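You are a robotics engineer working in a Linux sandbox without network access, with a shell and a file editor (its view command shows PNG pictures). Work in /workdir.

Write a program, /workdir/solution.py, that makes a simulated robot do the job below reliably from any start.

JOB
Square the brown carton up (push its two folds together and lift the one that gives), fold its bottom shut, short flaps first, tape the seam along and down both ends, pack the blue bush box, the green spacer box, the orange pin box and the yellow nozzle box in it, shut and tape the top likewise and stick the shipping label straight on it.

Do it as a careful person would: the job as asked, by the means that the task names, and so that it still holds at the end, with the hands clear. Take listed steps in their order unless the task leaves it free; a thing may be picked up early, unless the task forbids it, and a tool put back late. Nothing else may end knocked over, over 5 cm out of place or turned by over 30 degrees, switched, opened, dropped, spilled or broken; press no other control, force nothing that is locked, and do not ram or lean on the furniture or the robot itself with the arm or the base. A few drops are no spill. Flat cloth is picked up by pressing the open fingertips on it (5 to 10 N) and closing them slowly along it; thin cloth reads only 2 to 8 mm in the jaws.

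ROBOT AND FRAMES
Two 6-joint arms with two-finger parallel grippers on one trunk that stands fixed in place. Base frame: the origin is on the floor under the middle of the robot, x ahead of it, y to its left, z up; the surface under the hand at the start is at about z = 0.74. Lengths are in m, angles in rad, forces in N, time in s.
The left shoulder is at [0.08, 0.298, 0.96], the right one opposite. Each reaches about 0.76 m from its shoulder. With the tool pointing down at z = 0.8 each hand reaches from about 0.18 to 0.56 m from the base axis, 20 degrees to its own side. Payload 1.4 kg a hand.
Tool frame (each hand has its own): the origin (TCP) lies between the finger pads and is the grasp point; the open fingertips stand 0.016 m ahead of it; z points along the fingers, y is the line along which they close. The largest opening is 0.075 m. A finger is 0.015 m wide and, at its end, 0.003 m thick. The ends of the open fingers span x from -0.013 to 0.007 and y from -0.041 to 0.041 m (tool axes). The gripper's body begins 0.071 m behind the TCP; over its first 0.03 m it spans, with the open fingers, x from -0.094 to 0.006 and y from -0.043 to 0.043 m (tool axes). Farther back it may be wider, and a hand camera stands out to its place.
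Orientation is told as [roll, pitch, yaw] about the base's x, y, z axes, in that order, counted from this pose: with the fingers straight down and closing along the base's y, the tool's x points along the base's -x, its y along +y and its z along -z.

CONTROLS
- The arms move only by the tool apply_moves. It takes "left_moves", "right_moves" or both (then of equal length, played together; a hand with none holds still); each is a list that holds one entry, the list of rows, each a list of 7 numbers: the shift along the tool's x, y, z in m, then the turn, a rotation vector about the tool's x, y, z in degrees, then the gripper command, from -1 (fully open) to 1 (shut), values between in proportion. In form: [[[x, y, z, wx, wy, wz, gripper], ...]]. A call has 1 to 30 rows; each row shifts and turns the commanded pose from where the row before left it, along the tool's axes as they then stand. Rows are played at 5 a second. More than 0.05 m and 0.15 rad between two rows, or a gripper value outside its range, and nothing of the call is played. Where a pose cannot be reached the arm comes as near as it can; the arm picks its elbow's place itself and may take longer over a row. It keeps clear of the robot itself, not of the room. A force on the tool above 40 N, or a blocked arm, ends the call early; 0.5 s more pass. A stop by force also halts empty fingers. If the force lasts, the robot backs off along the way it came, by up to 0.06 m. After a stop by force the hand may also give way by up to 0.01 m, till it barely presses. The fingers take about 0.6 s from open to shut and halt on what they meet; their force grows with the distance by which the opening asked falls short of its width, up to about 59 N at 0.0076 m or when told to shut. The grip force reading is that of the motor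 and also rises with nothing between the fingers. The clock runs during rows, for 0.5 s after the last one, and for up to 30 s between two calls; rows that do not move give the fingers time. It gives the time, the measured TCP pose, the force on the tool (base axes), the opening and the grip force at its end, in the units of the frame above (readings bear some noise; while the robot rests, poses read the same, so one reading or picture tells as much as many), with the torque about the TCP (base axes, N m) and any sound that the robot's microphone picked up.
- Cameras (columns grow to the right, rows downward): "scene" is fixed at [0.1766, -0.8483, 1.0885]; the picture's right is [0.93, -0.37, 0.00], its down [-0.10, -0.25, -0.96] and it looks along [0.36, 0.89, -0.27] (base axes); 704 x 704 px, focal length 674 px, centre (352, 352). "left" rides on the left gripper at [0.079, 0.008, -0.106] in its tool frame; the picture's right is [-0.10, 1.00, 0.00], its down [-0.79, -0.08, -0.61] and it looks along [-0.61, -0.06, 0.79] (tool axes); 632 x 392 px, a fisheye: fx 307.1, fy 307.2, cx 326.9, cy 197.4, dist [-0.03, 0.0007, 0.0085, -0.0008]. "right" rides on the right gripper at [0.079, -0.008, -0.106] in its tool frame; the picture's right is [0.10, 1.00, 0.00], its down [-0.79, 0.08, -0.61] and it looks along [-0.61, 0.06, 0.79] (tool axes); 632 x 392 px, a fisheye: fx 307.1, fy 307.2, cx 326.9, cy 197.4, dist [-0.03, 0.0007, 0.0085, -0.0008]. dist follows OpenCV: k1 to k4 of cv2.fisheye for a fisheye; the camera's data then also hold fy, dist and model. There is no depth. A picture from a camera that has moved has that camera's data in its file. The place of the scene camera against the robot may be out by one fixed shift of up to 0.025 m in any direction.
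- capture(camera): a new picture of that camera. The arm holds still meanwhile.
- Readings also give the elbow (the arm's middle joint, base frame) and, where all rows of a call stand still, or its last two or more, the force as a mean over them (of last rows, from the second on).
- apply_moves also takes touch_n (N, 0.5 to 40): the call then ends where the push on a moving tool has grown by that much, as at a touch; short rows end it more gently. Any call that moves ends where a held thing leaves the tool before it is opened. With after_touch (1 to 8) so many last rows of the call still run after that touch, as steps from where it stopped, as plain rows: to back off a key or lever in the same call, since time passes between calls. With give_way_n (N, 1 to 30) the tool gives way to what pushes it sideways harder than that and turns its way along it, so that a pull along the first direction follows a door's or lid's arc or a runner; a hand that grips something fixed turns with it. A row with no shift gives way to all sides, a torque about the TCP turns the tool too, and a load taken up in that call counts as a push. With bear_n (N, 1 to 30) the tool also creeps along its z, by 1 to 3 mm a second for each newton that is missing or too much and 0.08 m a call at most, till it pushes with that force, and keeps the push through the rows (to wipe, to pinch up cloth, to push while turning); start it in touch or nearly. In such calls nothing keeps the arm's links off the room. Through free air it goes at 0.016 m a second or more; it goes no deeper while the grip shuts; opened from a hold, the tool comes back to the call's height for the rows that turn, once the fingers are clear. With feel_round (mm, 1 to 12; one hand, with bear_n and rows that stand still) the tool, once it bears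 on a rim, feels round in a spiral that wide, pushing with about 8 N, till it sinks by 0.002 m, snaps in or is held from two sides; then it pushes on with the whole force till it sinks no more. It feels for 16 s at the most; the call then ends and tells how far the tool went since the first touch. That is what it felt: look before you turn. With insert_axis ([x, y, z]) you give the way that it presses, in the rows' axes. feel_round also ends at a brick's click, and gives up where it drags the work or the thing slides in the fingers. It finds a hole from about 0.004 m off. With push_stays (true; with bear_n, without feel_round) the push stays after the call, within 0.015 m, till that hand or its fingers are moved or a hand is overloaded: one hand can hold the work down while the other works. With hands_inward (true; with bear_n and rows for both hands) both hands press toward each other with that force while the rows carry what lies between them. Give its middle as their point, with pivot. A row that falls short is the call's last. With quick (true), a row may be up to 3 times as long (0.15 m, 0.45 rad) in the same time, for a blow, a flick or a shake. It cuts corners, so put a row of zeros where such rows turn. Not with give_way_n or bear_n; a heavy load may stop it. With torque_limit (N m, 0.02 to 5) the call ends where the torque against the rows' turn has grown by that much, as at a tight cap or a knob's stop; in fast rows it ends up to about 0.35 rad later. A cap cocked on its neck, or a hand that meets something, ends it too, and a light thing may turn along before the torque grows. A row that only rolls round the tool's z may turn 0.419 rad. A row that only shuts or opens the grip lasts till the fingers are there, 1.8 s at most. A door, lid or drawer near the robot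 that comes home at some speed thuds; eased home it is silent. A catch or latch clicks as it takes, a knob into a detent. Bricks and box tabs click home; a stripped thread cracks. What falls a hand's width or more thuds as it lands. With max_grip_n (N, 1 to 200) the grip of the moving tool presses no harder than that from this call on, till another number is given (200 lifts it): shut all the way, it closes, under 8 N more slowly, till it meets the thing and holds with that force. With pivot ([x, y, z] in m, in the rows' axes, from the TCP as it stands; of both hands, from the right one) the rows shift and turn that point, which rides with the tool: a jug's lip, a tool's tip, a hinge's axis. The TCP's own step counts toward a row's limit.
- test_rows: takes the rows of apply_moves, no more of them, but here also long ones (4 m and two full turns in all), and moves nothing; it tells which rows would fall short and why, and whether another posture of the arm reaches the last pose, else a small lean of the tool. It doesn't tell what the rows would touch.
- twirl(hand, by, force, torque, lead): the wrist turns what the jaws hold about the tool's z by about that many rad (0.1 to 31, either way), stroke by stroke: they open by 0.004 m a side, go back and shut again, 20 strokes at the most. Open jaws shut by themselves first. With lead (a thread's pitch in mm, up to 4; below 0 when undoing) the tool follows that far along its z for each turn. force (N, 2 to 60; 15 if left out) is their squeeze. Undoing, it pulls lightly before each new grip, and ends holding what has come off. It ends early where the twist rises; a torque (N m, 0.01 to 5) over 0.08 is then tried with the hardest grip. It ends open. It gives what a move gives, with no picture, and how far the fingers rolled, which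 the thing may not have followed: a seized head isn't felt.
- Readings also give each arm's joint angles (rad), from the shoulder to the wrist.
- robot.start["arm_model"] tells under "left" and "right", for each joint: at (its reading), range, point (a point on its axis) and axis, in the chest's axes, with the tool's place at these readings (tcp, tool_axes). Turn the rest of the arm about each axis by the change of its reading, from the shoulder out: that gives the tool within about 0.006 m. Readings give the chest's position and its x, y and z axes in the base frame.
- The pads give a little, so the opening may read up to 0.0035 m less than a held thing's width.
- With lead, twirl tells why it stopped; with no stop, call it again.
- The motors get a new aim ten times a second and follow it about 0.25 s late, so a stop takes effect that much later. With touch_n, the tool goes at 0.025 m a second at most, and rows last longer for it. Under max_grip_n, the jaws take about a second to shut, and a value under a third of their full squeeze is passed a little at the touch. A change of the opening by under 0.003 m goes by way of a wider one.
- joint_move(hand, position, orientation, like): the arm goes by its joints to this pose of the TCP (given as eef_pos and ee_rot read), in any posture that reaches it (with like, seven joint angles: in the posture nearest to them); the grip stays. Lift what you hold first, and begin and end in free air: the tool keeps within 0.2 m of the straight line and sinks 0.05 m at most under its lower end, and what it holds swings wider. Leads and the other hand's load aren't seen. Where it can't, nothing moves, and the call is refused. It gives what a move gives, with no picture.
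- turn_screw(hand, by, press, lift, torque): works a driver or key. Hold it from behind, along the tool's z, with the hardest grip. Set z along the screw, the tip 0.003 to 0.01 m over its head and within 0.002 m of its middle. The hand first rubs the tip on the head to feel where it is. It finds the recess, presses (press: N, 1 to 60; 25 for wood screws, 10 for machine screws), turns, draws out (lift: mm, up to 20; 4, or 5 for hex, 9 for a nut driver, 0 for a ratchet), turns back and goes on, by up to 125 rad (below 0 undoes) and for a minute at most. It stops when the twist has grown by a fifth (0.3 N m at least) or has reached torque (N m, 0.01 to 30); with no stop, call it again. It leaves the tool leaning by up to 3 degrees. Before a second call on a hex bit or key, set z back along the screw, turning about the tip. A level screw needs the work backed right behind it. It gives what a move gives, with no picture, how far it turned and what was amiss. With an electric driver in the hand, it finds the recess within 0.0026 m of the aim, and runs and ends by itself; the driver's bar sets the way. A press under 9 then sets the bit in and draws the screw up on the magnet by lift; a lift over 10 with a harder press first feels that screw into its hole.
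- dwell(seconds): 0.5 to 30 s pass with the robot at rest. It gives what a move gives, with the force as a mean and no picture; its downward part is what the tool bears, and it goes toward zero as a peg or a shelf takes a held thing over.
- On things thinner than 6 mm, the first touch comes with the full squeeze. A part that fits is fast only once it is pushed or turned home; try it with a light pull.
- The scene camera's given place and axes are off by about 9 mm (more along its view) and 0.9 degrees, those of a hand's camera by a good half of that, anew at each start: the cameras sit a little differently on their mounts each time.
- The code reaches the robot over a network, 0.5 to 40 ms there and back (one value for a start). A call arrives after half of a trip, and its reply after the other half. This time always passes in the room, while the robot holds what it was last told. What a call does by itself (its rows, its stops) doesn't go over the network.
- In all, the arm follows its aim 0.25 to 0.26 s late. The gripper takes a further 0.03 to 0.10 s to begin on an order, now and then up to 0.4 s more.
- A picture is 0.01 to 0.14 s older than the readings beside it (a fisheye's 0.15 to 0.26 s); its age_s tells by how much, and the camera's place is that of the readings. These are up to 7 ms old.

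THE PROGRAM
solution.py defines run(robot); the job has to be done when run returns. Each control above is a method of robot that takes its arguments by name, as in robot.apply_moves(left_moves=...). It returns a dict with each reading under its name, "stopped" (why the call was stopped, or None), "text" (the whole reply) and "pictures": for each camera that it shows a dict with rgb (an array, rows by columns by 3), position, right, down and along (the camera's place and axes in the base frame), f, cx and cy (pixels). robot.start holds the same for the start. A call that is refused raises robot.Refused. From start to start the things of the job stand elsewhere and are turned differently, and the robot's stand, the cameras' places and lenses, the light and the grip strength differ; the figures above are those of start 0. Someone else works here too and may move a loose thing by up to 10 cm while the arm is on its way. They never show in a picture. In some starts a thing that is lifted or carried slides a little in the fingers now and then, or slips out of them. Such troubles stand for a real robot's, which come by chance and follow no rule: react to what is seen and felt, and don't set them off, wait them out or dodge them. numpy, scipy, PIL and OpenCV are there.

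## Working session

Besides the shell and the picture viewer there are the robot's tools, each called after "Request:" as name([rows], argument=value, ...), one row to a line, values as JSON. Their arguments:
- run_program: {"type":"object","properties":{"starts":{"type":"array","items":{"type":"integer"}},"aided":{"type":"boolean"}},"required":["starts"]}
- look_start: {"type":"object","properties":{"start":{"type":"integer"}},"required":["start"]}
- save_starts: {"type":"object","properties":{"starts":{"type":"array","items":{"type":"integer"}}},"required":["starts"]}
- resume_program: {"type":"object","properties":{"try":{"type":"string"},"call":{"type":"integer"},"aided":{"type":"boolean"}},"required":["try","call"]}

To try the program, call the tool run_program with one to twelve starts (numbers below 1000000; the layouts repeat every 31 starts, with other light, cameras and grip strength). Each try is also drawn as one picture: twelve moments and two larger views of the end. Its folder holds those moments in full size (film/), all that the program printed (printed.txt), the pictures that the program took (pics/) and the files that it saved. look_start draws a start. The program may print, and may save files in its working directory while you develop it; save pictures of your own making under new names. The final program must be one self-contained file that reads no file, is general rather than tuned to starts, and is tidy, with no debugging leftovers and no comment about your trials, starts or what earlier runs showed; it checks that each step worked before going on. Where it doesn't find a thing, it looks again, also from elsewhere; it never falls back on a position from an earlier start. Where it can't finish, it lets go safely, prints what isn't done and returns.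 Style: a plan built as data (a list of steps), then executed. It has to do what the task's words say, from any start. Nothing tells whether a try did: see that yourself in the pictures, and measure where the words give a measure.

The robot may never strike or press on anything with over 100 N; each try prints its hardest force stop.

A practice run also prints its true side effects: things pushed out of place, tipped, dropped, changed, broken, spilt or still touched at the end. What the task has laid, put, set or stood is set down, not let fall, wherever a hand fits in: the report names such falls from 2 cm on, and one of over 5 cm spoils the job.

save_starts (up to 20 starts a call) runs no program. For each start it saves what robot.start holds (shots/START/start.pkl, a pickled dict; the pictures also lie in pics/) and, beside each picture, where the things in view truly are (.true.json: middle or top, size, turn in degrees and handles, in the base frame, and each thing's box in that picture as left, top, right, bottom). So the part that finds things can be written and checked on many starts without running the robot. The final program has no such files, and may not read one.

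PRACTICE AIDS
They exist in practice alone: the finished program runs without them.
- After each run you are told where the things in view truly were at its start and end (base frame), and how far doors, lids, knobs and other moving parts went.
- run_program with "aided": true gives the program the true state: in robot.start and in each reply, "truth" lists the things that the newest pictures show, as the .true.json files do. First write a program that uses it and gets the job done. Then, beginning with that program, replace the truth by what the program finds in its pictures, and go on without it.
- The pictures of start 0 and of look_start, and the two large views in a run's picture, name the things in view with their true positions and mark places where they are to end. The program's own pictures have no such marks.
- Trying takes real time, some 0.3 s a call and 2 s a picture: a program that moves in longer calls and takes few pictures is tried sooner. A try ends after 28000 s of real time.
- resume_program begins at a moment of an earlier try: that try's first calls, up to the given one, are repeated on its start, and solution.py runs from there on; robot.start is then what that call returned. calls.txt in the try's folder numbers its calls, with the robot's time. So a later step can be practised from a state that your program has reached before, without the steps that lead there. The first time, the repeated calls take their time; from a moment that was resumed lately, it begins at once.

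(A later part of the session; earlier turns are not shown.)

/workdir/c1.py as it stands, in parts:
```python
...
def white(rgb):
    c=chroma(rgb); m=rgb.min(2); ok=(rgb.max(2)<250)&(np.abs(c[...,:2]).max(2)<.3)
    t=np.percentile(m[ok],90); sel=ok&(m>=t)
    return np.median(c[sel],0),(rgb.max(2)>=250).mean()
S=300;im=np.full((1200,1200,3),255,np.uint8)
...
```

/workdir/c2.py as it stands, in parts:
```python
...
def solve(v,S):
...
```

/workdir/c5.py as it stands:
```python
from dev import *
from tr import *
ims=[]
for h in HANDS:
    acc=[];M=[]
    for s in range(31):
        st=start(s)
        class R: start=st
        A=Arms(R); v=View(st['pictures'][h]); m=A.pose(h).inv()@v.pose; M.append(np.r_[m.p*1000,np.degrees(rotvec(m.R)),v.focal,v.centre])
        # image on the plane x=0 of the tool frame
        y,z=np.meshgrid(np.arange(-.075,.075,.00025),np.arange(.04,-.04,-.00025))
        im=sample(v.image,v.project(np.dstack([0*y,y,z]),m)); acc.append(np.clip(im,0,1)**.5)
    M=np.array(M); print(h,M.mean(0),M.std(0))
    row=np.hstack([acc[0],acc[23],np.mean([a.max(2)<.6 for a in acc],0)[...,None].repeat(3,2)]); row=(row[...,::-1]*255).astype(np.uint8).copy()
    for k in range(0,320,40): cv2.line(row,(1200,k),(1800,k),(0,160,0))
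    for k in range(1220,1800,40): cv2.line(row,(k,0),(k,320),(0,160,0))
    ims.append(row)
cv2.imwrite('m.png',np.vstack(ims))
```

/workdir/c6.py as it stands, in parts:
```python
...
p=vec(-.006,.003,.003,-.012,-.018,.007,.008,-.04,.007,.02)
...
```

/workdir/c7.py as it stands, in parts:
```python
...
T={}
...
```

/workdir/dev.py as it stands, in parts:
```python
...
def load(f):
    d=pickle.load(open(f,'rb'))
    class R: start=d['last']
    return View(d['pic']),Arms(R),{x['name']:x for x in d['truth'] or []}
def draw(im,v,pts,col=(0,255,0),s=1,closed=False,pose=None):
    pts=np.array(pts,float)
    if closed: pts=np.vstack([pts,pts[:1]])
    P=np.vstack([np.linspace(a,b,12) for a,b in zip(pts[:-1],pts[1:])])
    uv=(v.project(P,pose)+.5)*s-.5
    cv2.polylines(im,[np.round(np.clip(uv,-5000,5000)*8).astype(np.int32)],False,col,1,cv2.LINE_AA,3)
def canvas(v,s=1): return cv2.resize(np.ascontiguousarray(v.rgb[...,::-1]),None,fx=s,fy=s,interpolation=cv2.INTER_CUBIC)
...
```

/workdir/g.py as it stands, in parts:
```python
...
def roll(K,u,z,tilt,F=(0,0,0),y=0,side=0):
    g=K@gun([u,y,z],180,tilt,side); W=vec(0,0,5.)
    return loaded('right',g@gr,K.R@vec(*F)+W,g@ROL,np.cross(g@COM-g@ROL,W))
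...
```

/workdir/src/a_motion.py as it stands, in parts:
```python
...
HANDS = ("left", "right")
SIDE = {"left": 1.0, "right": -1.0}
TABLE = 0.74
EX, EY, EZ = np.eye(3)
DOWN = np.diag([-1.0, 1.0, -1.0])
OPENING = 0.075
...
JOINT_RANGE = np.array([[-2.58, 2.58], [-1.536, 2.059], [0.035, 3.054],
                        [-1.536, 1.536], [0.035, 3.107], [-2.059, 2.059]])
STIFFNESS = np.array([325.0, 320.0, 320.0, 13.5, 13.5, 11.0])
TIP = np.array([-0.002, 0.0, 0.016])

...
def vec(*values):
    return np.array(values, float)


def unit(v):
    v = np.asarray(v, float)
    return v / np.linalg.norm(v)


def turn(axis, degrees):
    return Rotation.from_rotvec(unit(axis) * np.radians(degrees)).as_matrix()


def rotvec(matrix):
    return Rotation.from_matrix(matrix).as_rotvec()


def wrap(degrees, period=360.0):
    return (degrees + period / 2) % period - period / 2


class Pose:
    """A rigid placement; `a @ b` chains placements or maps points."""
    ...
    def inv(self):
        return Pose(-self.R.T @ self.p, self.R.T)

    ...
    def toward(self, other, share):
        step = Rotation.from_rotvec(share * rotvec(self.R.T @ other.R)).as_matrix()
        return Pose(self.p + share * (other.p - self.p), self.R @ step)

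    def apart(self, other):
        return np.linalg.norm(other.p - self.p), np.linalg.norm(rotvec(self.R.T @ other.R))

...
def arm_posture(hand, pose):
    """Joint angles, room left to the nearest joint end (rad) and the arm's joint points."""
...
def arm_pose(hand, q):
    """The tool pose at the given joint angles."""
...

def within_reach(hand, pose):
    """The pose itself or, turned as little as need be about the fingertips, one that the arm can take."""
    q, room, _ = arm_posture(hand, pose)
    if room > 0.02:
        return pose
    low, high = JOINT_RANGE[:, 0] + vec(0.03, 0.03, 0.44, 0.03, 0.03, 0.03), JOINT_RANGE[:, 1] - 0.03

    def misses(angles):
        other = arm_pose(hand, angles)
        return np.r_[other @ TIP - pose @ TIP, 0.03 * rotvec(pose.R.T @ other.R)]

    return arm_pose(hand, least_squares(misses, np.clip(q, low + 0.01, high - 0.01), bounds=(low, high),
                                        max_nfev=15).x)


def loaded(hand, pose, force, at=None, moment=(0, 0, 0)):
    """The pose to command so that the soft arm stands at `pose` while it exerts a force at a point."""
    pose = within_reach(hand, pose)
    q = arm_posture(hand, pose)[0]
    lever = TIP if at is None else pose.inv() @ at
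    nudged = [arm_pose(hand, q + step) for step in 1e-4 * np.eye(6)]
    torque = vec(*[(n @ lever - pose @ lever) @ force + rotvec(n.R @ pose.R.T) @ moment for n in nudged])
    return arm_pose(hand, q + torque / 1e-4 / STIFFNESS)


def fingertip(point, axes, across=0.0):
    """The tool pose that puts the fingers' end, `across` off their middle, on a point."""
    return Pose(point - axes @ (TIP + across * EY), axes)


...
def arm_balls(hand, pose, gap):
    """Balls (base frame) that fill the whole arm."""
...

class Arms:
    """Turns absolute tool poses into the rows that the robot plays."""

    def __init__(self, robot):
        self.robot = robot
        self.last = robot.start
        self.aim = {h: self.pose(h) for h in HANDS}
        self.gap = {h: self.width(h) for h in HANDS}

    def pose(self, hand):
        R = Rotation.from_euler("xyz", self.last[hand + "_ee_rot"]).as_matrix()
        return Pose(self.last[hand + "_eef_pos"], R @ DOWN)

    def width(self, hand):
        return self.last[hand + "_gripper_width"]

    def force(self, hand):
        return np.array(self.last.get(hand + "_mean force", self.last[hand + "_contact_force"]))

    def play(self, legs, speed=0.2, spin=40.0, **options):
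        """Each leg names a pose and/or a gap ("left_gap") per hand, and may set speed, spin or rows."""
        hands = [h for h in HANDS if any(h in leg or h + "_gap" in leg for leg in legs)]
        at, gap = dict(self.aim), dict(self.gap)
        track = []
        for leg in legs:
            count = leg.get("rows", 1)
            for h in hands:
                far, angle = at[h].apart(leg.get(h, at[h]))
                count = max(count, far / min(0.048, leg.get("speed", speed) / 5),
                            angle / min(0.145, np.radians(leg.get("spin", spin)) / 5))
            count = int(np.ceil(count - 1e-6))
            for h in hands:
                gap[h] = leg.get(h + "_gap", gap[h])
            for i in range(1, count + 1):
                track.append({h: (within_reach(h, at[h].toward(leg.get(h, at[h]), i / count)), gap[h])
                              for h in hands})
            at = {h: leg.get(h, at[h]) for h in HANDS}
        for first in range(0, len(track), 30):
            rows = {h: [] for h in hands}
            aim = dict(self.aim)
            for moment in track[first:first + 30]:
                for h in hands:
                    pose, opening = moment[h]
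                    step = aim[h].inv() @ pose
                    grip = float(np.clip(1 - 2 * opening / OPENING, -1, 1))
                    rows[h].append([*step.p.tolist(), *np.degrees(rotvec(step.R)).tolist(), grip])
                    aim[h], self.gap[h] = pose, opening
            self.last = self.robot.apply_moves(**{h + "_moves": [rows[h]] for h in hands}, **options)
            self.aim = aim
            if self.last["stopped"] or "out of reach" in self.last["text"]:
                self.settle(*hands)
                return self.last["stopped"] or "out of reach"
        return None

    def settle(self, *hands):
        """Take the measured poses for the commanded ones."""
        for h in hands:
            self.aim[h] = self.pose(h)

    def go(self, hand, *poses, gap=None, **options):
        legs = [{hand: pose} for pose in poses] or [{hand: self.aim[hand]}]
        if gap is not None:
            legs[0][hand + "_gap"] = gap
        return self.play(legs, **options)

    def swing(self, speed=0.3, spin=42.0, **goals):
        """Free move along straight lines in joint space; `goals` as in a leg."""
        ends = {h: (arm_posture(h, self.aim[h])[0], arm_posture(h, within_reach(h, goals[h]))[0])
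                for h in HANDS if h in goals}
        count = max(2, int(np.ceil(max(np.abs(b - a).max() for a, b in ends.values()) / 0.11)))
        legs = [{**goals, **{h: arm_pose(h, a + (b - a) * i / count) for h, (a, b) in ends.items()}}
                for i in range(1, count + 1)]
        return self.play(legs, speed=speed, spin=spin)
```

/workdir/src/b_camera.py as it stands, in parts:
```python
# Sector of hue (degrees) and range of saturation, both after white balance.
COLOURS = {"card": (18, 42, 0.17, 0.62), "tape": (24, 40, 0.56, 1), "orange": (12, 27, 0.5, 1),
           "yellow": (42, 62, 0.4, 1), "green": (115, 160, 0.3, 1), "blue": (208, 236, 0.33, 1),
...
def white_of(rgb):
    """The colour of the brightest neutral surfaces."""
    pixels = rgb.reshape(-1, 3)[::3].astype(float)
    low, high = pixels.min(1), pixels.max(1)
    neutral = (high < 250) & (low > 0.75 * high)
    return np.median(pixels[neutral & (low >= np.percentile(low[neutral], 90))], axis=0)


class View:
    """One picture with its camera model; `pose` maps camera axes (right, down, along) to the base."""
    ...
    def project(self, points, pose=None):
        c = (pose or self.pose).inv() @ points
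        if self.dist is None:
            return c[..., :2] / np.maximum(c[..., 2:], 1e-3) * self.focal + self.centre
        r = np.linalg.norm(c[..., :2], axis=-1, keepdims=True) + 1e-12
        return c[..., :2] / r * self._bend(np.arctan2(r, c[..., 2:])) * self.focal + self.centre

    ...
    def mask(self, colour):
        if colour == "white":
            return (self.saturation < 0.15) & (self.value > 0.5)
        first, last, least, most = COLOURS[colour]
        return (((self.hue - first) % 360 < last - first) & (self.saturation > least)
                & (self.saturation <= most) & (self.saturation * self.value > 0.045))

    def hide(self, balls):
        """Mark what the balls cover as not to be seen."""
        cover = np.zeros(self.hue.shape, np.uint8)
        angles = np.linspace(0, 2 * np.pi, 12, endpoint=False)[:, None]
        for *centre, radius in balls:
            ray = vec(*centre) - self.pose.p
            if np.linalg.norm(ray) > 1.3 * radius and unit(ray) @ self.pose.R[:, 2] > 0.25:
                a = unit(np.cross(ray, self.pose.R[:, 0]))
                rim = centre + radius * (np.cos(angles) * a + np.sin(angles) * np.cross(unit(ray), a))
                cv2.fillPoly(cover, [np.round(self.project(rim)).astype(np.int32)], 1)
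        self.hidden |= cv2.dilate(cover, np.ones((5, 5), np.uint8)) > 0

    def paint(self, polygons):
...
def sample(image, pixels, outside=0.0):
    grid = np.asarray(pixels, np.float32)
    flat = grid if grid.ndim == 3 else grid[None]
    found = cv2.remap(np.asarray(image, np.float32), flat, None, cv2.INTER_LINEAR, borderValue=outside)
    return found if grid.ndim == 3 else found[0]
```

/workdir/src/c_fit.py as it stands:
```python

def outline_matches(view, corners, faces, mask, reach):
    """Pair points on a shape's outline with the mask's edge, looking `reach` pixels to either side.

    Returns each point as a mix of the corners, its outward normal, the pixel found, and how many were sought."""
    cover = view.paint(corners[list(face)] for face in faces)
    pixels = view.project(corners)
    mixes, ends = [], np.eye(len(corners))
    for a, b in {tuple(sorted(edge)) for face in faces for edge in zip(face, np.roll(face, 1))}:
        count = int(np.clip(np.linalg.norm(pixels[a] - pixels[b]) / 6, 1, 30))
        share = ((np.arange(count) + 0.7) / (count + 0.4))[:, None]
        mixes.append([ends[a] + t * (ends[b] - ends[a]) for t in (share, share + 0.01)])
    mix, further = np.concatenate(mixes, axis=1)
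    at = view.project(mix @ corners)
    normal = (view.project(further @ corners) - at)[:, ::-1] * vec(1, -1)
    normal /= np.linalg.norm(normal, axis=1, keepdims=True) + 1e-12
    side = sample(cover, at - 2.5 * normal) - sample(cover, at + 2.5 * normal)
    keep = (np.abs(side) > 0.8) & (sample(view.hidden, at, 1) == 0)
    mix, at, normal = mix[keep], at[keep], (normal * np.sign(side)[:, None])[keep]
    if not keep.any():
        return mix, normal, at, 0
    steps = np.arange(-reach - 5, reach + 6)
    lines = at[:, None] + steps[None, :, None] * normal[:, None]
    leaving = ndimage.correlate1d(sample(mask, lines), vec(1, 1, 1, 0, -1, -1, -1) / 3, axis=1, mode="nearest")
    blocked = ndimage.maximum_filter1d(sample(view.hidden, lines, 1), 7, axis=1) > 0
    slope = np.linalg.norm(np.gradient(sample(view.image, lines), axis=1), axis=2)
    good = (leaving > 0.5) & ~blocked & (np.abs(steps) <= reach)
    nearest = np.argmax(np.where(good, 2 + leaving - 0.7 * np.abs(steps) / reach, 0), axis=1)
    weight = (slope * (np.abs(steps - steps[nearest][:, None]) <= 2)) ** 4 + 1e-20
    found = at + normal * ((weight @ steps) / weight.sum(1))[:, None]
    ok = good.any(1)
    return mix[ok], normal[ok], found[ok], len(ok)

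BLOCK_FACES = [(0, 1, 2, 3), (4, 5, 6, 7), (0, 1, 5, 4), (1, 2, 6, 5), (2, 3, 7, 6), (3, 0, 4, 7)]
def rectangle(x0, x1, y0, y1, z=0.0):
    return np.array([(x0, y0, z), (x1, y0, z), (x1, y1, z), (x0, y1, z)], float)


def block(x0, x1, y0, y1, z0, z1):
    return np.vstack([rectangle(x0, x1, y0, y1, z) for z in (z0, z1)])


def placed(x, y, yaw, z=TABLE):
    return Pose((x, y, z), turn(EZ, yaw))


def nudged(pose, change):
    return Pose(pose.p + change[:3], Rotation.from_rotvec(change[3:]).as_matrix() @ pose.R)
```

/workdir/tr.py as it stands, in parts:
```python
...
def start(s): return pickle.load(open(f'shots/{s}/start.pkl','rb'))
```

View /workdir/m.png

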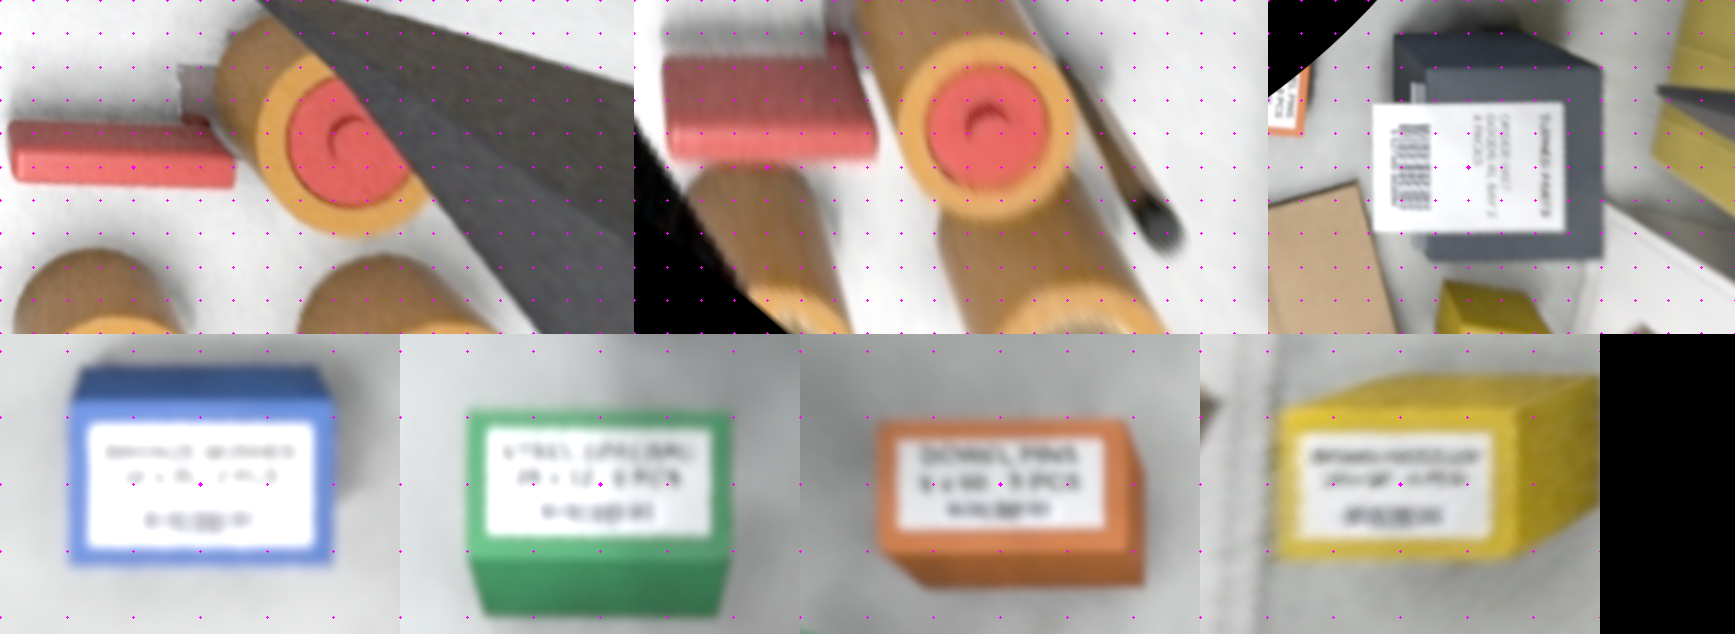

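```bash
cd /workdir && mkdir -p old && mv c1.py c2.py c4.py c5.py c6.py c7.py c3.py t1.py t2.py t4.py t5.py t6.py kin0.py old/ && cp src/a_motion.py old/a_motion_v1.py && python3 - <<'E'
s=open('src/a_motion.py').read()
s=s.replace("TIP = np.array([-0.002, 0.0, 0.016])","TIP = np.array([0.0, 0.0, 0.016])")
a=s.index('def within_reach'); b=s.index('def fingertip')
s=s[:a]+'''def twists(hand, q):
    """How the tool shifts and turns with each joint."""
    pose = arm_pose(hand, q)
    others = [arm_pose(hand, q + step) for step in 1e-5 * np.eye(6)]
    return np.array([np.r_[other.p - pose.p, rotvec(other.R @ pose.R.T)] for other in others]) / 1e-5


def reachable_angles(hand, pose, offsets=0.0):
    """Joint readings for the pose, turned as little as need be about the fingertips."""
    q, _, joints = arm_posture(hand, pose)
    low, high = JOINT_RANGE[:, 0] + vec(0.02, 0.02, 0.42, 0.02, 0.02, 0.02), JOINT_RANGE[:, 1] - 0.02
    if np.all((q - offsets > low) & (q - offsets < high)):
        return q - offsets

    def misses(angles):
        other = arm_pose(hand, angles + offsets)
        return np.r_[other @ TIP - pose @ TIP, 0.03 * rotvec(pose.R.T @ other.R)]

    return least_squares(misses, np.clip(q - offsets, low + 0.01, high - 0.01), bounds=(low, high), max_nfev=15).x


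def loaded(hand, pose, force, at=None, moment=(0, 0, 0)):
    """The pose to command so that the soft arm stands at `pose` while it exerts a force at a point."""
    q = reachable_angles(hand, pose)
    lever = (pose @ TIP if at is None else at) - pose.p
    return arm_pose(hand, q + twists(hand, q) @ np.r_[force, np.cross(lever, force) + moment] / STIFFNESS)


'''.replace("q, _, joints = arm_posture(hand, pose)","q = arm_posture(hand, pose)[0]")+s[b:]
a=s.index('class Arms')
s=s[:a]+'''class Arms:
    """Turns true tool poses into the rows that the robot plays, allowing for the joints' offsets."""

    def __init__(self, robot):
        self.robot = robot
        self.last = robot.start
        self.offsets = {h: np.zeros(6) for h in HANDS}
        self.sent = {h: self.reading(h) for h in HANDS}
        self.gap = {h: self.width(h) for h in HANDS}
        self.heard = ""

    def reading(self, hand):
        R = Rotation.from_euler("xyz", self.last[hand + "_ee_rot"]).as_matrix()
        return Pose(self.last[hand + "_eef_pos"], R @ DOWN)

    def corrected(self, hand, pose):
        return arm_pose(hand, arm_posture(hand, pose)[0] + self.offsets[hand])

    def pose(self, hand):
        return self.corrected(hand, self.reading(hand))

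    def aim(self, hand):
        return self.corrected(hand, self.sent[hand])

    def width(self, hand):
        return self.last[hand + "_gripper_width"]

    def force(self, hand):
        return np.array(self.last.get(hand + "_mean force", self.last[hand + "_contact_force"]))

    def play(self, legs, speed=0.2, spin=40.0, **options):
        """Each leg names a pose and/or a gap ("left_gap") per hand, and may set speed, spin or rows.

        Returns why the move ended early, or None."""
        hands = [h for h in HANDS if any(h in leg or h + "_gap" in leg for leg in legs)]
        at, gap = {h: self.aim(h) for h in hands}, dict(self.gap)
        track = []
        for leg in legs:
            count = leg.get("rows", 1)
            for h in hands:
                far, angle = at[h].apart(leg.get(h, at[h]))
                count = max(count, far / min(0.046, leg.get("speed", speed) / 5),
                            angle / min(0.14, np.radians(leg.get("spin", spin)) / 5))
                gap[h] = leg.get(h + "_gap", gap[h])
            for share in np.linspace(0, 1, int(np.ceil(count - 1e-6)) + 1)[1:]:
                poses = {h: arm_pose(h, reachable_angles(h, at[h].toward(leg.get(h, at[h]), share), self.offsets[h]))
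                         for h in hands}
                before = track[-1][0] if track else self.sent
                parts = 1 + int(max(np.max(before[h].apart(poses[h]) / vec(0.0495, 0.149)) for h in hands))
                track += [({h: before[h].toward(poses[h], (i + 1) / parts) for h in hands}, dict(gap))
                          for i in range(parts)]
            at = {h: leg.get(h, at[h]) for h in hands}
        self.heard = ""
        for first in range(0, len(track), 30):
            rows, sent = {h: [] for h in hands}, dict(self.sent)
            for poses, gaps in track[first:first + 30]:
                for h in hands:
                    step = sent[h].inv() @ poses[h]
                    grip = float(np.clip(1 - 2 * gaps[h] / OPENING, -1, 1))
                    rows[h].append([*step.p.tolist(), *np.degrees(rotvec(step.R)).tolist(), grip])
                    sent[h], self.gap[h] = poses[h], gaps[h]
            self.last = self.robot.apply_moves(**{h + "_moves": [rows[h]] for h in hands}, **options)
            self.sent = sent
            self.heard += " ".join(line for line in self.last["text"].splitlines() if "heard" in line)
            if self.last["stopped"] or "out of reach" in self.last["text"]:
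                self.sent.update({h: self.reading(h) for h in hands})
                return self.last["stopped"] or "out of reach"
        return None

    def go(self, hand, *poses, gap=None, **options):
        legs = [{hand: pose} for pose in poses]
        if gap is not None:
            legs[0][hand + "_gap"] = gap
        return self.play(legs, **options)

    def swing(self, *goals, **options):
        """Free move through the given legs along straight lines in joint space."""
        at, legs = {h: arm_posture(h, self.aim(h))[0] for h in HANDS}, []
        for goal in goals:
            ends = {h: reachable_angles(h, goal[h]) for h in HANDS if h in goal}
            count = 1 + int(max(np.abs(q - at[h]).max() for h, q in ends.items()) / 0.1)
            legs += [{**goal, **{h: arm_pose(h, at[h] + (q - at[h]) * (i + 1) / count) for h, q in ends.items()}}
                     for i in range(count)]
            at.update(ends)
        return self.play(legs, speed=0.3, spin=42.0, **options)
'''
open('src/a_motion.py','w').write(s)

s=open('src/b_camera.py').read()
s=s.replace('''COLOURS = {"card": (18, 42, 0.17, 0.62), "tape": (24, 40, 0.56, 1), "orange": (12, 27, 0.5, 1),''','''COLOURS = {"card": (23, 45, 0.17, 1), "tape": (24, 40, 0.56, 1), "orange": (12, 27, 0.45, 1),''')
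s=s.replace('''        if colour == "white":
            return (self.saturation < 0.15) & (self.value > 0.5)
''','''        if colour == "white":
            return (self.saturation < 0.17) & (self.value > 0.42)
        if colour == "dark":
            return (self.saturation < 0.35) & (self.value < 0.42)
''')
open('src/b_camera.py','w').write(s)

s=open('src/c_fit.py').read()
s+='''

class Shape:
    """Something whose corners follow from a few numbers, the first three mostly x, y and yaw.

    `parts` pairs a colour with the faces whose joint outline it fills; `spread` is how far each
    number may lie off its guess; `carrier` is the hand in whose tool axes the corners are given."""

    def __init__(self, build, parts, values, spread, carrier=None):
        self.build, self.parts, self.carrier = build, parts, carrier
        self.values, self.spread = vec(*values), vec(*spread)
        self.sought = self.agreeing = 0
        self.doubt = self.spread

    @property
    def place(self):
        return placed(*self.values[:3])

    @property
    def agreement(self):
        return self.agreeing / (self.sought + 5)


class Sight:
    """Takes pictures, fits shapes to them and learns the errors of joints and camera mounts."""

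    SLOTS = {"left": slice(0, 12), "right": slice(12, 24), "scene": slice(24, 30)}
    ARM_ERRORS = np.r_[[0.025] * 3, [0.04] * 3, [0.005] * 3, [0.006] * 3]
    SCENE_ERRORS = np.r_[[0.02] * 3, [0.016] * 3]
    ARM_PLAY = np.r_[[0.0025] * 3, [0.009] * 3]
    SCENE_PLAY = np.r_[[0.001] * 3, [0.001] * 3]

    def __init__(self, arms):
        self.arms = arms
        self.errors = np.zeros(30)
        self.white = {name: white_of(np.asarray(p["rgb"])) for name, p in arms.robot.start["pictures"].items()}

    def look(self, *cameras):
        return [self.view(name, self.arms.robot.capture(camera=name)["pictures"][name]) for name in cameras]

    def view(self, name, picture):
        view = View(picture, self.white[name])
        view.name, view.play, view.mount = name, np.zeros(6), view.pose
        view.angles = {h: arm_posture(h, self.arms.reading(h))[0] for h in HANDS}
        if name in HANDS:
            view.mount = self.arms.reading(name).inv() @ view.pose
        view.beyond = view.hidden.copy()
        self.aim(view)
        for h in HANDS:
            view.hide(arm_balls(h, view.tools[h], self.arms.width(h)))
        return view

    def aim(self, view):
        """Put the camera where the errors say; returns how it shifts and turns with each of them."""
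        errors = self.errors[self.SLOTS[view.name]]
        angles = {h: view.angles[h] + self.errors[self.SLOTS[h]][:6] + view.play * (h == view.name) for h in HANDS}
        view.tools = {h: arm_pose(h, angles[h]) for h in HANDS}
        if view.name not in HANDS:
            view.pose = nudged(view.mount, errors + view.play)
            return np.eye(6)
        tool, joints = view.tools[view.name], twists(view.name, angles[view.name])
        view.pose = tool @ nudged(view.mount, errors[6:])
        joints[:, :3] += np.cross(joints[:, 3:], view.pose.p - tool.p)
        return np.vstack([joints, np.kron(np.eye(2), tool.R.T)])

    def error_prior(self):
        """Inverse covariance of the errors; the joints' offsets nearly cancel at the fingertips."""
        prior = np.diag(np.r_[self.ARM_ERRORS, self.ARM_ERRORS, self.SCENE_ERRORS] ** -2)
        for h in HANDS:
            shifts = twists(h, arm_posture(h, Pose((0.4, 0.2 * SIDE[h], 0.9), DOWN))[0])[:, :3] / 0.007
            first = self.SLOTS[h].start
            prior[first:first + 6, first:first + 6] += shifts @ shifts.T
        return prior

    def fit(self, views, shapes, reaches=(12, 6, 3), learn=False):
        """Move the shapes (and, to learn, the cameras) till their outlines lie on those in the views."""
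        ends = 30 + np.cumsum([0] + [len(s.values) for s in shapes] + [6] * len(views))
        slots = {id(item): np.arange(a, b) for item, a, b in zip([*shapes, *views], ends, ends[1:])}
        plays = [self.ARM_PLAY if v.name in HANDS else self.SCENE_PLAY for v in views]
        prior = np.diag(np.concatenate([np.full(30, 1e-6)] + [s.spread for s in shapes] + plays) ** -2)
        guess = np.concatenate([self.errors] + [s.values for s in shapes] + [np.zeros(6 * len(views))])
        if learn:
            prior[:30, :30], guess[:30] = self.error_prior(), 0
        now = np.concatenate([self.errors] + [s.values for s in shapes] + [v.play for v in views])
        for reach in reaches:
            matches = [(view, shape, *found) for view in views for shape in shapes
                       for found in self.matches(view, shape, reach)]
            for _ in range(3):
                normal, slope = prior.copy(), prior @ (now - guess)
                motions = {id(v): self.aim(v) for v in views}
                built = {id(s): np.array([s.build(s.values + step) for step in
                                          1e-4 * np.eye(len(s.values) + 1, len(s.values), -1)]) for s in shapes}
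                for shape in shapes:
                    shape.sought = shape.agreeing = 0
                for view, shape, mix, outward, found, sought in matches:
                    points = mix @ built[id(shape)]
                    points = view.tools[shape.carrier] @ points if shape.carrier else points
                    probed = np.sum((view.project(points[0] + 1e-5 * np.eye(4, 3, -1)[:, None]) - found) * outward, -1)
                    miss, pull = probed[0], (probed[1:] - probed[0]).T / 1e-5
                    by_error = -np.c_[pull, np.cross(points[0] - view.pose.p, pull)] @ motions[id(view)].T
                    by_error[:, :6] *= shape.carrier != view.name
                    by_value = np.sum((points[1:] - points[0]) * pull, -1).T / 1e-4
                    rows = np.c_[by_error, by_value, by_error[:, :6]]
                    index = np.r_[np.arange(30)[self.SLOTS[view.name]], slots[id(shape)], slots[id(view)]]
                    weight = 0.5 / (max(0.8, reach / 4) ** 2 + miss ** 2)
                    normal[np.ix_(index, index)] += rows.T @ (rows * weight[:, None])
                    slope[index] += rows.T @ (weight * miss)
                    shape.sought += sought
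                    shape.agreeing += np.sum(np.abs(miss) < 2)
                now = now - np.linalg.solve(normal, slope)
                self.errors = now[:30]
                for shape in shapes:
                    shape.values = now[slots[id(shape)]]
                for view in views:
                    view.play = now[slots[id(view)]]
        doubt = np.sqrt(np.diag(np.linalg.inv(normal)))
        for shape in shapes:
            shape.doubt = doubt[slots[id(shape)]]
        for view in views:
            self.aim(view)
        self.arms.offsets = {h: self.errors[self.SLOTS[h]][:6] for h in HANDS}

    def matches(self, view, shape, reach):
        if shape.carrier in HANDS and not len(shape.values) and shape.carrier != view.name:
            return []
        self.aim(view)
        corners = shape.build(shape.values)
        corners = view.tools[shape.carrier] @ corners if shape.carrier else corners
        hidden = view.hidden if len(shape.values) else view.beyond
        return [outline_matches(view, corners, faces, view.solid(colour), hidden, reach)
                for colour, faces in shape.parts]


CELL = 0.003


def level_grid(region, z):
    x0, x1, y0, y1 = region
    x, y = np.meshgrid(np.arange(x0, x1, CELL), np.arange(y0, y1, CELL))
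    return np.dstack([x, y, np.full_like(x, z)])


def evidence(views, colour, points):
    """From -1 to 1: how far the views agree that the points show the colour."""
    votes, seen = 0.0, 0.3
    for view in views:
        pixels = view.project(points)
        votes = votes + sample((2.0 * view.mask(colour) - 1) * ~view.hidden, pixels)
        seen = seen + sample(~view.hidden, pixels)
    return votes / seen


def search(views, layers, region, yaws):
    """The x, y and yaw at which a pattern fits best, and its score from -1 to 1.

    Each layer gives a colour, a height, a weight and a rectangle, less a second one if there is one."""
    half = int(1.42 * max(np.abs(layer[3]).max() for layer in layers) / CELL) + 1
    patch = level_grid((-half * CELL, (half + 0.5) * CELL) * 2, 0)
    maps = [evidence(views, colour, level_grid(region, TABLE + z)) for colour, z, *_ in layers]
    best = (-1.0, None)
    for yaw in yaws:
        x, y, _ = (patch @ turn(EZ, yaw)).transpose(2, 0, 1)
        score = 0
        for seen, (_, _, weight, *areas) in zip(maps, layers):
            kernel = np.logical_xor.reduce([(x > x0) & (x < x1) & (y > y0) & (y < y1) for x0, x1, y0, y1 in areas])
            score = score + weight * cv2.filter2D(seen, -1, kernel / kernel.sum(), borderType=cv2.BORDER_CONSTANT)
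        row, column = np.unravel_index(np.argmax(score), score.shape)
        best = max(best, (score.max() / sum(abs(layer[2]) for layer in layers),
                          (region[0] + column * CELL, region[2] + row * CELL, yaw)))
    return best[::-1]
'''
s=s.replace("def outline_matches(view, corners, faces, mask, reach)","def outline_matches(view, corners, faces, mask, hidden, reach)").replace("sample(view.hidden, at, 1)","sample(hidden, at, 1)").replace("sample(view.hidden, lines, 1)","sample(hidden, lines, 1)")
open('src/c_fit.py','w').write(s)

s=open('src/b_camera.py').read()
s=s.replace('''    def hide(self''','''    def solid(self, colour):
        """The colour's mask with print, slits and specks closed."""
        return cv2.morphologyEx(self.mask(colour).astype(np.uint8), cv2.MORPH_CLOSE, np.ones((3, 3), np.uint8))

    def hide(self''')
s=s.replace('''        self.hidden |= cv2.dilate(cover, np.ones((5, 5), np.uint8)) > 0
''','''        near = cv2.dilate(cover, np.ones((41, 41), np.uint8)) > 0
        self.hidden |= (cover > 0) | (near & self.mask("dark") & ~self.mask("card"))
''').replace('"""Mark what the balls cover as not to be seen."""','"""Mark what the balls cover, and dark pixels next to it, as not to be seen."""')
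open('src/b_camera.py','w').write(s)
E
cat > src/d_things.py <<'E'


BOXES = {"blue": (0.080, 0.050, 0.038), "green": (0.080, 0.045, 0.034),
         "orange": (0.075, 0.040, 0.030), "yellow": (0.070, 0.045, 0.036)}
LONG, SHORT, FLAP, BOARD = 0.24, 0.17, 0.086, 0.0035
HINGE = 0.047
HALF_LONG, HALF_SHORT = LONG / 2 + BOARD, SHORT / 2 + BOARD
HALF_TUBE = HINGE + BOARD + FLAP
HALF_FLAT = 0.207
LABEL = (-0.057, 0.057, -0.038, 0.038)
FEEDER = (-0.027, 0.083, -0.06, 0.06, 0.0, 0.075)
BIN = (-0.118, 0.118, -0.075, 0.075, 0.0, 0.125)
HANDLE = (-0.065, 0.065, -0.011, 0.011, -0.025, 0.025)
HUB, ROLLER = vec(0.13, 0.025, 0.0), vec(0.235, -0.033, 0.0)
GUN_HEIGHT = 0.029
WORKTOP = (0.15, 0.88, -0.85, 0.6)
LOOSE = (0.05, 0.05, 30.0)


def grown(area, margin):
    return tuple(vec(*area[:4]) + margin * vec(-1, 1, -1, 1))


def quads(first, count):
    return [tuple(range(4 * i, 4 * i + 4)) for i in range(first, first + count)]


def finger_shape(hand):
    sections = ((0.016, -0.003, 0.007, 0.0031), (-0.003, -0.019, 0.0042, 0.0081), (-0.04, -0.0424, 0.013, 0.0126))
    corners = np.array([(x, side * (OPENING / 2 + y), z) for side in (-1, 1) for z, back, front, thick in sections
                        for x, y in ((back, 0), (front, 0), (front, thick))])
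    faces = [(0, 1, 2), (9, 10, 11)] + [(i, i + 1, i + 4, i + 3) for i in (0, 1, 3, 4, 9, 10, 12, 13)]
    return Shape(lambda _: corners, [("dark", faces)], (), (), hand)


def flat_shape(values):
    """The flat carton about its middle: the folds run along x, the one that gives lies at -y."""
    long, short, side = HALF_TUBE, HALF_TUBE - BOARD, HALF_FLAT
    corners = np.vstack([rectangle(-long, long, -0.035, side, 0.001), rectangle(-long, long, -side, 0.035, 0.0137),
                         rectangle(-short, short, 0.035, side) + np.outer((0.0137, 0.0137, 0.0075, 0.0075), EZ),
                         rectangle(-short, short, -side, -0.035) + np.outer((0.006, 0.006, 0, 0), EZ)])
    faces = quads(0, 4) + [(4, 5, 13, 12), (4, 7, 15, 12), (5, 6, 14, 13), (2, 3, 11, 10), (0, 3, 11, 8), (1, 2, 10, 9)]
    return Shape(lambda v: placed(*v) @ corners, [("card", faces)], values, LOOSE)


def flat_layers():
    area = (-HALF_TUBE, HALF_TUBE, -HALF_FLAT, HALF_FLAT)
    return [("card", 0.01, 1, area), ("card", 0.01, -0.5, grown(area, 0.04), area)]


def box_area(name):
    length, width, _ = BOXES[name]
    return -length / 2, length / 2, -width / 2, width / 2


def box_shape(name, values, floor=TABLE):
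    area, height = box_area(name), BOXES[name][2]
    corners = np.vstack([block(*area, 0, height), rectangle(*grown(area, -0.006), height)])
    return Shape(lambda v: placed(*v, floor) @ corners, [(name, BLOCK_FACES), ("white", quads(2, 1))], values, LOOSE)


def box_layers(name, floor=TABLE):
    area, z = box_area(name), BOXES[name][2] + floor - TABLE
    inner = grown(area, -0.007)
    return [(name, z, 2, area, grown(area, -0.006)), (name, z, -1, inner), ("white", z, 0.5, inner),
            (name, z, -0.5, grown(area, 0.02), grown(area, 0.004))]


def gun_corners():
    hub = [HUB + turn(EZ, a) @ vec(0.038, 0, 0.026) for a in range(0, 360, 20)]
    return np.vstack([block(*HANDLE), hub])


GUN_PARTS = [("red", BLOCK_FACES + [tuple(range(8, 26))])]


def gun_shape(values):
    corners = gun_corners()
    return Shape(lambda v: placed(*v, TABLE + GUN_HEIGHT) @ corners, GUN_PARTS, values, LOOSE)


def gun_layers():
    hub = (HUB[0], HUB[0], HUB[1], HUB[1])
    return [("red", 0.045, 1, HANDLE[:4]), ("red", 0.055, 1, grown(hub, 0.028)),
            ("tape", 0.05, 0.5, grown(hub, 0.05), grown(hub, 0.036))]


def feeder_shape(values):
    """The feeder about the middle of its label, whose free end points along -x."""
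    corners = np.vstack([block(*FEEDER), rectangle(*LABEL, FEEDER[5])])
    return Shape(lambda v: placed(*v) @ corners, [("dark", BLOCK_FACES), ("white", quads(2, 1))], values, LOOSE)


def feeder_layers():
    top, on_top = FEEDER[5], (FEEDER[0], *LABEL[1:])
    return [("white", top, 1, LABEL), ("dark", top, 1.5, FEEDER[:4], on_top)]


def bin_layers():
    return [("blue", 0.02, 1, BIN[:4]), ("blue", 0.11, 1, BIN[:4]), ("blue", 0.07, -0.5, grown(BIN, 0.02), BIN[:4])]


def carton_corners(shear, upper, lower):
    """The erected carton about its middle: walls and flaps in the order -x, -y, +x, +y."""
    across = vec(np.sin(np.radians(shear)), np.cos(np.radians(shear)), 0)
    ring = [a * HALF_LONG * EX + b * HALF_SHORT * across for a, b in ((-1, 1), (-1, -1), (1, -1), (1, 1))]
    corners = []
    for i, (a, b) in enumerate(zip(ring, np.roll(ring, -1, 0))):
        along, rise = unit(b - a), (HINGE + BOARD * (i % 2)) * EZ
        inward = np.cross(EZ, along)
        corners += [a - rise, b - rise, b + rise, a + rise]
        a, b = a + BOARD * along, b - BOARD * along
        for end, angle in ((1, np.radians(upper[i])), (-1, np.radians(lower[i]))):
            flap = FLAP * (np.sin(angle) * inward + end * np.cos(angle) * EZ)
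            corners += [p + end * rise for p in (a, b, b + flap, a + flap)]
    return np.array(corners)


def carton_shape(values, resting, height, upper, lower, shear=0.0, shear_spread=5.0, flap_spread=5.0):
    """The carton turned by `resting` with its middle `height` over the table.

    Its numbers are x, y, yaw, the shear and the angles of the four upper and the four lower flaps."""
    def build(v):
        return (placed(*v[:3]) @ Pose(height * EZ, resting)) @ carton_corners(v[3], v[4:8], v[8:])

    spread = (*LOOSE, shear_spread, *np.broadcast_to(flap_spread, 4), 2, 2, 2, 2)
    return Shape(build, [("card", quads(0, 12))], (*values, shear, *upper, *lower), spread)
E
cat > p1.py <<'E'
from dev import *
from tr import start
def offline(d):
    s=int(d.split('start')[1]); fs=sorted(glob.glob(d+'/[01]*.pkl')); D=[pickle.load(open(f,'rb')) for f in fs]
    class R: pass
    R.start=start(s); A=Arms(R); S=Sight(A); T={}
    def views():
        V=[]
        for f,x in zip(fs,D):
            A.last=x['last']; V.append(S.view(f.split('_')[-1][:-4],x['pic'])); T.update({t['name']:t for t in x['truth']})
        return V
    return S,views,T
def overlay(v,shapes,s=1):
    im=canvas(v,s); im[cv2.resize(v.hidden.astype(np.uint8),im.shape[1::-1])>0]//=2
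    for sh in shapes:
        C=sh.build(sh.values); C=v.tools[sh.carrier]@C if sh.carrier else C
        for c,F in sh.parts:
            for f in F: draw(im,v,C[list(f)],s=s,closed=True)
    return im
if __name__=='__main__':
  for d in sorted(glob.glob('runs/043_*')):
    t0=time.time(); S,views,T=offline(d); V=views(); H=[v for v in V if v.name!='scene']
    fing=[finger_shape(h) for h in HANDS]
    S.fit(H,fing,(30,15,6,3),True)
    val,sc=search(H,flat_layers(),WORKTOP,range(-60,61,5)); fl=flat_shape(val); scs=[sc]
    S.fit(V,fing+[fl],(30,15,8,4),True); V=views(); H=[v for v in V if v.name!='scene']; S.fit(V,[fl],(8,4))
    sh={}
    for n in BOXES:
        val,sc=search(H,box_layers(n),WORKTOP,range(0,180,12)); sh[n]=box_shape(n,val); scs.append(sc)
    val,sc=search(H,gun_layers(),WORKTOP,range(-90,91,6)); sh['red']=gun_shape(val); scs.append(sc)
    val,sc=search(H,feeder_layers(),WORKTOP,range(-90,91,8)); sh['shipping']=feeder_shape(val); scs.append(sc)
    b,sc=search(H,bin_layers(),WORKTOP,range(-20,21,10)); scs.append(sc)
    S.fit(V,fing+[fl]+list(sh.values()),(8,4,3),True)
    print(d,'%.1fs'%(time.time()-t0),np.round(scs,2),'bin',np.round(vec(*b[:2])-T['notes bin']['centre'][:2],3),b[2])
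    print('  off',np.degrees(S.errors[:6]).round(1),(1000*S.errors[6:9]).round(1),np.degrees(S.errors[12:18]).round(1),(1000*S.errors[18:21]).round(1))
    c=T['brown carton']; o='  flat %s %.1f a%.2f'%((1000*((fl.place@vec(0,.085,0))[:2]-c['centre'][:2])).round(),wrap(fl.values[2]-c['yaw']-90),fl.agreement)
    for n,x in sh.items():
        t=[t for k,t in T.items() if k.startswith(n)]
        if t: t=t[0]; o+=' |%s %s %.0f a%.2f'%(n[0],(1000*(x.values[:2]-t.get('handles',[t['centre']])[0][:2])).round(),wrap(x.values[2]-t['yaw']-90*(n!='red'),180),x.agreement)
    print(o)
    if d.endswith('t3'):
        ims=[overlay(V[i],[fl]+list(sh.values())) for i in (2,3,6)]; cv2.imwrite('m.png',np.hstack(ims))
E
python3 p1.py
```

```text
runs/043_start17 10.6s [0.83 0.63 0.53 0.55 0.5  0.63 0.61 0.64] bin [-0.008 -0.002] 0
  off [-1.3  0.6 -0.8  2.9 -1.6  1.1] [-4.   5.1  8.4] [ 0.6  0.3 -1.4  1.2  1.7 -0.4] [ 4.   3.8 -3.3]
  flat [-2. -3.] 0.8 a0.92 |b [-6. -1.] 1 a0.94 |g [-7.  0.] 1 a0.90 |o [-6.  0.] 1 a0.95 |y [-2.  1.] 0 a0.84 |r [5. 5.] -5 a0.52 |s [-4.  1.] 1 a0.67
runs/043_start22 9.7s [0.81 0.57 0.46 0.41 0.35 0.62 0.3  0.59] bin [-0.017  0.007] 0
  off [-2.2  0.6 -1.1  3.8 -0.4  0.6] [-1.8  3.7  1.7] [ 0.2  0.4 -1.5  1.3 -1.5  0. ] [ 2.6  7.4 -3.2]
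  flat [-2.  7.] 0.5 a0.89 |b [-9. 11.] 1 a0.93 |g [-4. 11.] 1 a0.81 |o [-6. 11.] 0 a0.85 |y [-2. 12.] 1 a0.78 |s [-1. 13.] 1 a0.55
runs/043_start24 9.4s [0.7  0.61 0.47 0.35 0.53 0.65 0.56 0.59] bin [-0.017 -0.017] 0
  off [ 1.   0.3 -0.3  2.1  0.7 -1.1] [ 3.3 -2.   2.1] [-0.9  1.4 -1.6  5.8  0.1 -3.4] [-5.4  5.1 14.7]
  flat [-16. -11.] -1.4 a0.91 |b [-12.  -6.] -2 a0.92 |g [-9. -5.] -1 a0.85 |o [-11. -14.] -2 a0.82 |y [-12.  -9.] -2 a0.90 |s [ -7. -14.] -1 a0.64
runs/043_start26 9.7s [0.78 0.66 0.46 0.43 0.44 0.61 0.42 0.59] bin [-0.011 -0.002] 0
  off [ 0.1 -0.9  0.6  0.4  0.8  2.4] [ 5.7  2.1 -0.8] [-0.3  1.  -2.   2.1 -1.  -3.4] [-8.6 -0.5  5.9]
  flat [-3. -2.] -0.2 a0.87 |b [-3.  1.] 0 a0.94 |g [-3.  3.] -0 a0.88 |o [-1.  1.] 0 a0.88 |y [-1.  2.] 0 a0.87 |r [-2.  3.] -2 a0.55 |s [0. 2.] -0 a0.64
runs/043_start3 10.2s [0.76 0.56 0.53 0.43 0.57 0.68 0.34 0.61] bin [-0.018  0.013] 0
  off [-3.   1.1 -1.8  4.7 -3.   0.9] [ 1.  -3.5 10.3] [ 0.8 -0.8 -0.6 -0.7 -0.4 -4.8] [-1.7  6.9  3.2]
  flat [-4.  7.] 1.6 a0.89 |b [-7. 10.] 2 a0.91 |g [-13.   8.] 2 a0.79 |o [-6. 15.] 2 a0.77 |y [-10.  12.] 1 a0.84 |r [9. 8.] -0 a0.53 |s [-8. 14.] 2 a0.60
runs/043_start6 10.3s [0.77 0.66 0.47 0.61 0.46 0.63 0.35 0.63] bin [-0.001  0.001] 0
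  off [ 2.3 -1.4  0.5 -2.8  2.8 -3.4] [-3.6 -0.5  8.1] [-0.7  1.4 -1.8  3.   1.6  0.7] [-3.6  2.5 12.1]
  flat [-3. -8.] -1.6 a0.88 |b [ 0. -3.] -2 a0.93 |g [ 5. -2.] -2 a0.87 |o [ 1. -5.] -2 a0.94 |y [ 5. -5.] -1 a0.88 |r [-14.   6.] -7 a0.59 |s [  4. -10.] -1 a0.67
```

```bash
cd /workdir && cat > p2.py <<'E'
from p1 import *
def anchored(T,free=False):
    c=T['brown carton']; d=vec(*T['brown carton back wall']['centre'])-T['brown carton left wall']['centre']; yaw=np.degrees(np.arctan2(d[1],d[0]))+90
    yaw=np.clip(yaw,c['yaw']+89.5,c['yaw']+90.5)
    out=[flat_shape((*(placed(*c['centre'][:2],yaw)@vec(0,-.085,0))[:2],yaw))]
    for n,x in T.items():
        if n.endswith('box'): out.append(box_shape(n.split()[0],(*x['centre'][:2],x['yaw']+90)))
    x=T['shipping label']; out.append(feeder_shape((*x['centre'][:2],x['yaw']+90)))
    for s in out: s.spread=vec(.0003,.0003,.2)
    return out
if __name__=='__main__':
 ims=[]
 for d in sorted(glob.glob('runs/043_*')):
    S,views,T=offline(d); V=views(); H=[v for v in V if v.name!='scene']
    fing=[finger_shape(h) for h in HANDS]; S.fit(H,fing,(30,15,6,3),True); an=anchored(T)
    S.fit(V,fing+an[:1],(30,15,8,4),True); V=views(); H=[v for v in V if v.name!='scene']
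    for s in an:
        c0=s.build(vec(0,0,0))-TABLE*EZ; mid=(c0.max(0)+c0.min(0))/2*vec(1,1,0); hs=np.abs(c0-mid).max(0)
        s.build=lambda v,c0=c0,hs=hs,mid=mid:placed(*v[:3])@((c0-mid)*(1+v[3:]/hs)+mid); s.values=np.r_[s.values,0,0,0]; s.spread=np.r_[s.spread,.003,.003,.003]
    val,sc=search(H,gun_layers(),WORKTOP,range(-90,91,6))
    g=[x for n,x in T.items() if 'gun' in n]; gs=[]
    if g:
        def b(v): return placed(*v[:3],TABLE+.029)@np.vstack([Pose(R=turn(EZ,v[13]))@block(*(vec(*HANDLE)+v[3:9])),[HUB+v[9:12]+turn(EZ,a)@vec(.038+v[12],0,.026) for a in range(0,360,20)]])
        gs=[Shape(b,GUN_PARTS,(*g[0]['handles'][0][:2],g[0]['yaw'],*[0]*11),(.0003,.0003,.1,*[.005]*10,3))]
    S.fit(V,fing+an+gs,(8,5,4,3),True)
    print(d,np.degrees(S.errors[:6]).round(1),(1000*S.errors[6:9]).round(1),np.degrees(S.errors[12:18]).round(1),(1000*S.errors[18:21]).round(1))
    print('   ',*[(1000*s.values[3:]).round(1) for s in an+gs])
    if gs:
        v=V[3]; p=(v.project(gs[0].place@vec(.08,0,.03))*2.5).astype(int); ims.append(np.pad(overlay(v,gs,2.5),((250,250),(250,250),(0,0)))[p[1]:p[1]+500,p[0]+60:p[0]+440])
 cv2.imwrite('m.png',np.hstack(ims))
E
python3 p2.py
```

```text
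runs/043_start17 [-1.3  2.2 -2.7  3.1 -1.2  0.7] [-4.6  5.3  8. ] [ 0.5 -0.1  0.3 -0.6  1.3  0.2] [ 3.8  4.1 -3.4]
    [ 1.3 -2.5 -4. ] [-0.5 -0.5 -0.3] [-0.3 -0.4 -0.4] [-0.6 -0.4 -0.7] [-0.3 -0.4 -1.7] [-0.3 -0.6 -1.7] [   7.3    6.1    2.6   -1.9    8.7  -10.9    0.5    1.1   -2.8    0.  -736. ]
runs/043_start22 [-0.9  2.7 -3.4  3.6 -0.1  0.9] [-2.4  3.2  1.2] [-0.9 -0.3  0.5 -0.3 -1.7 -0. ] [ 2.6  7.  -3.2]
    [ 1.2 -2.6 -3.7] [-0.5 -0.3 -0.3] [-0.3 -0.4 -1. ] [-0.1 -0.5 -0.5] [-0.4 -0.4 -0.6] [ 0.6 -1.2 -0.7]
runs/043_start24 [-0.1  1.9 -2.3  2.4  0.9 -1. ] [ 2.9 -2.3  1.6] [ 0.2  3.8 -3.8  4.7 -0.2 -3.2] [-5.9  5.  14.3]
    [ 2.  -1.6 -3.9] [-0.4 -0.5 -0.7] [-0.4 -0.6 -0.3] [-0.5 -0.2 -0.5] [-0.4 -0.5 -0.6] [ 0.6 -0.2 -0.5]
runs/043_start26 [ 0.4  0.2 -0.4  0.3  1.   2.5] [ 5.5  1.5 -0.9] [-0.3  0.4 -0.1  0.2 -1.2 -2.9] [-8.9 -1.   5.7]
    [ 2.  -2.2 -5.7] [-0.4 -0.4 -0.6] [-0.5 -0.5 -0. ] [-0.5 -0.4 -0.9] [-0.3 -0.5 -0.2] [-0.2 -1.1 -1.3] [  5.    4.   -0.4  -3.6   5.3 -14.7  -1.2   0.8  -5.7   0.7 526. ]
runs/043_start3 [-1.9  2.9 -3.2  3.8 -2.4  0.5] [ 0.6 -3.8 10. ] [-0.  -2.6  3.3 -3.5 -0.6 -4. ] [-1.7  6.7  3.1]
    [ 1.2 -3.1 -4.5] [-0.3 -0.6 -1.1] [-0.3 -0.2 -0.6] [-0.5 -0.1 -1.2] [-0.5 -0.7 -0.4] [ 0.6 -0.4 -1.5] [  6.6   5.2   2.4  -3.2   6.  -12.9   0.5   0.7  -4.9   0.4  -9.6]
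runs/043_start6 [ 2.2 -1.8  2.  -3.5  3.1 -2.2] [-3.3 -1.1  8.3] [ 0.4  1.6 -1.2  1.6  1.5  0.7] [-4.1  2.  11.9]
    [ 0.6 -3.  -3.8] [-0.5 -0.6 -0.8] [-0.4 -0.5 -0.6] [-0.5 -0.4 -1. ] [-0.6 -0.7 -0.8] [-1.6 -1.1 -2.5] [   4.6    3.1    0.5   -3.3    7.   -12.6   -2.2   -0.1   -3.8    0.5 -190.3]
```

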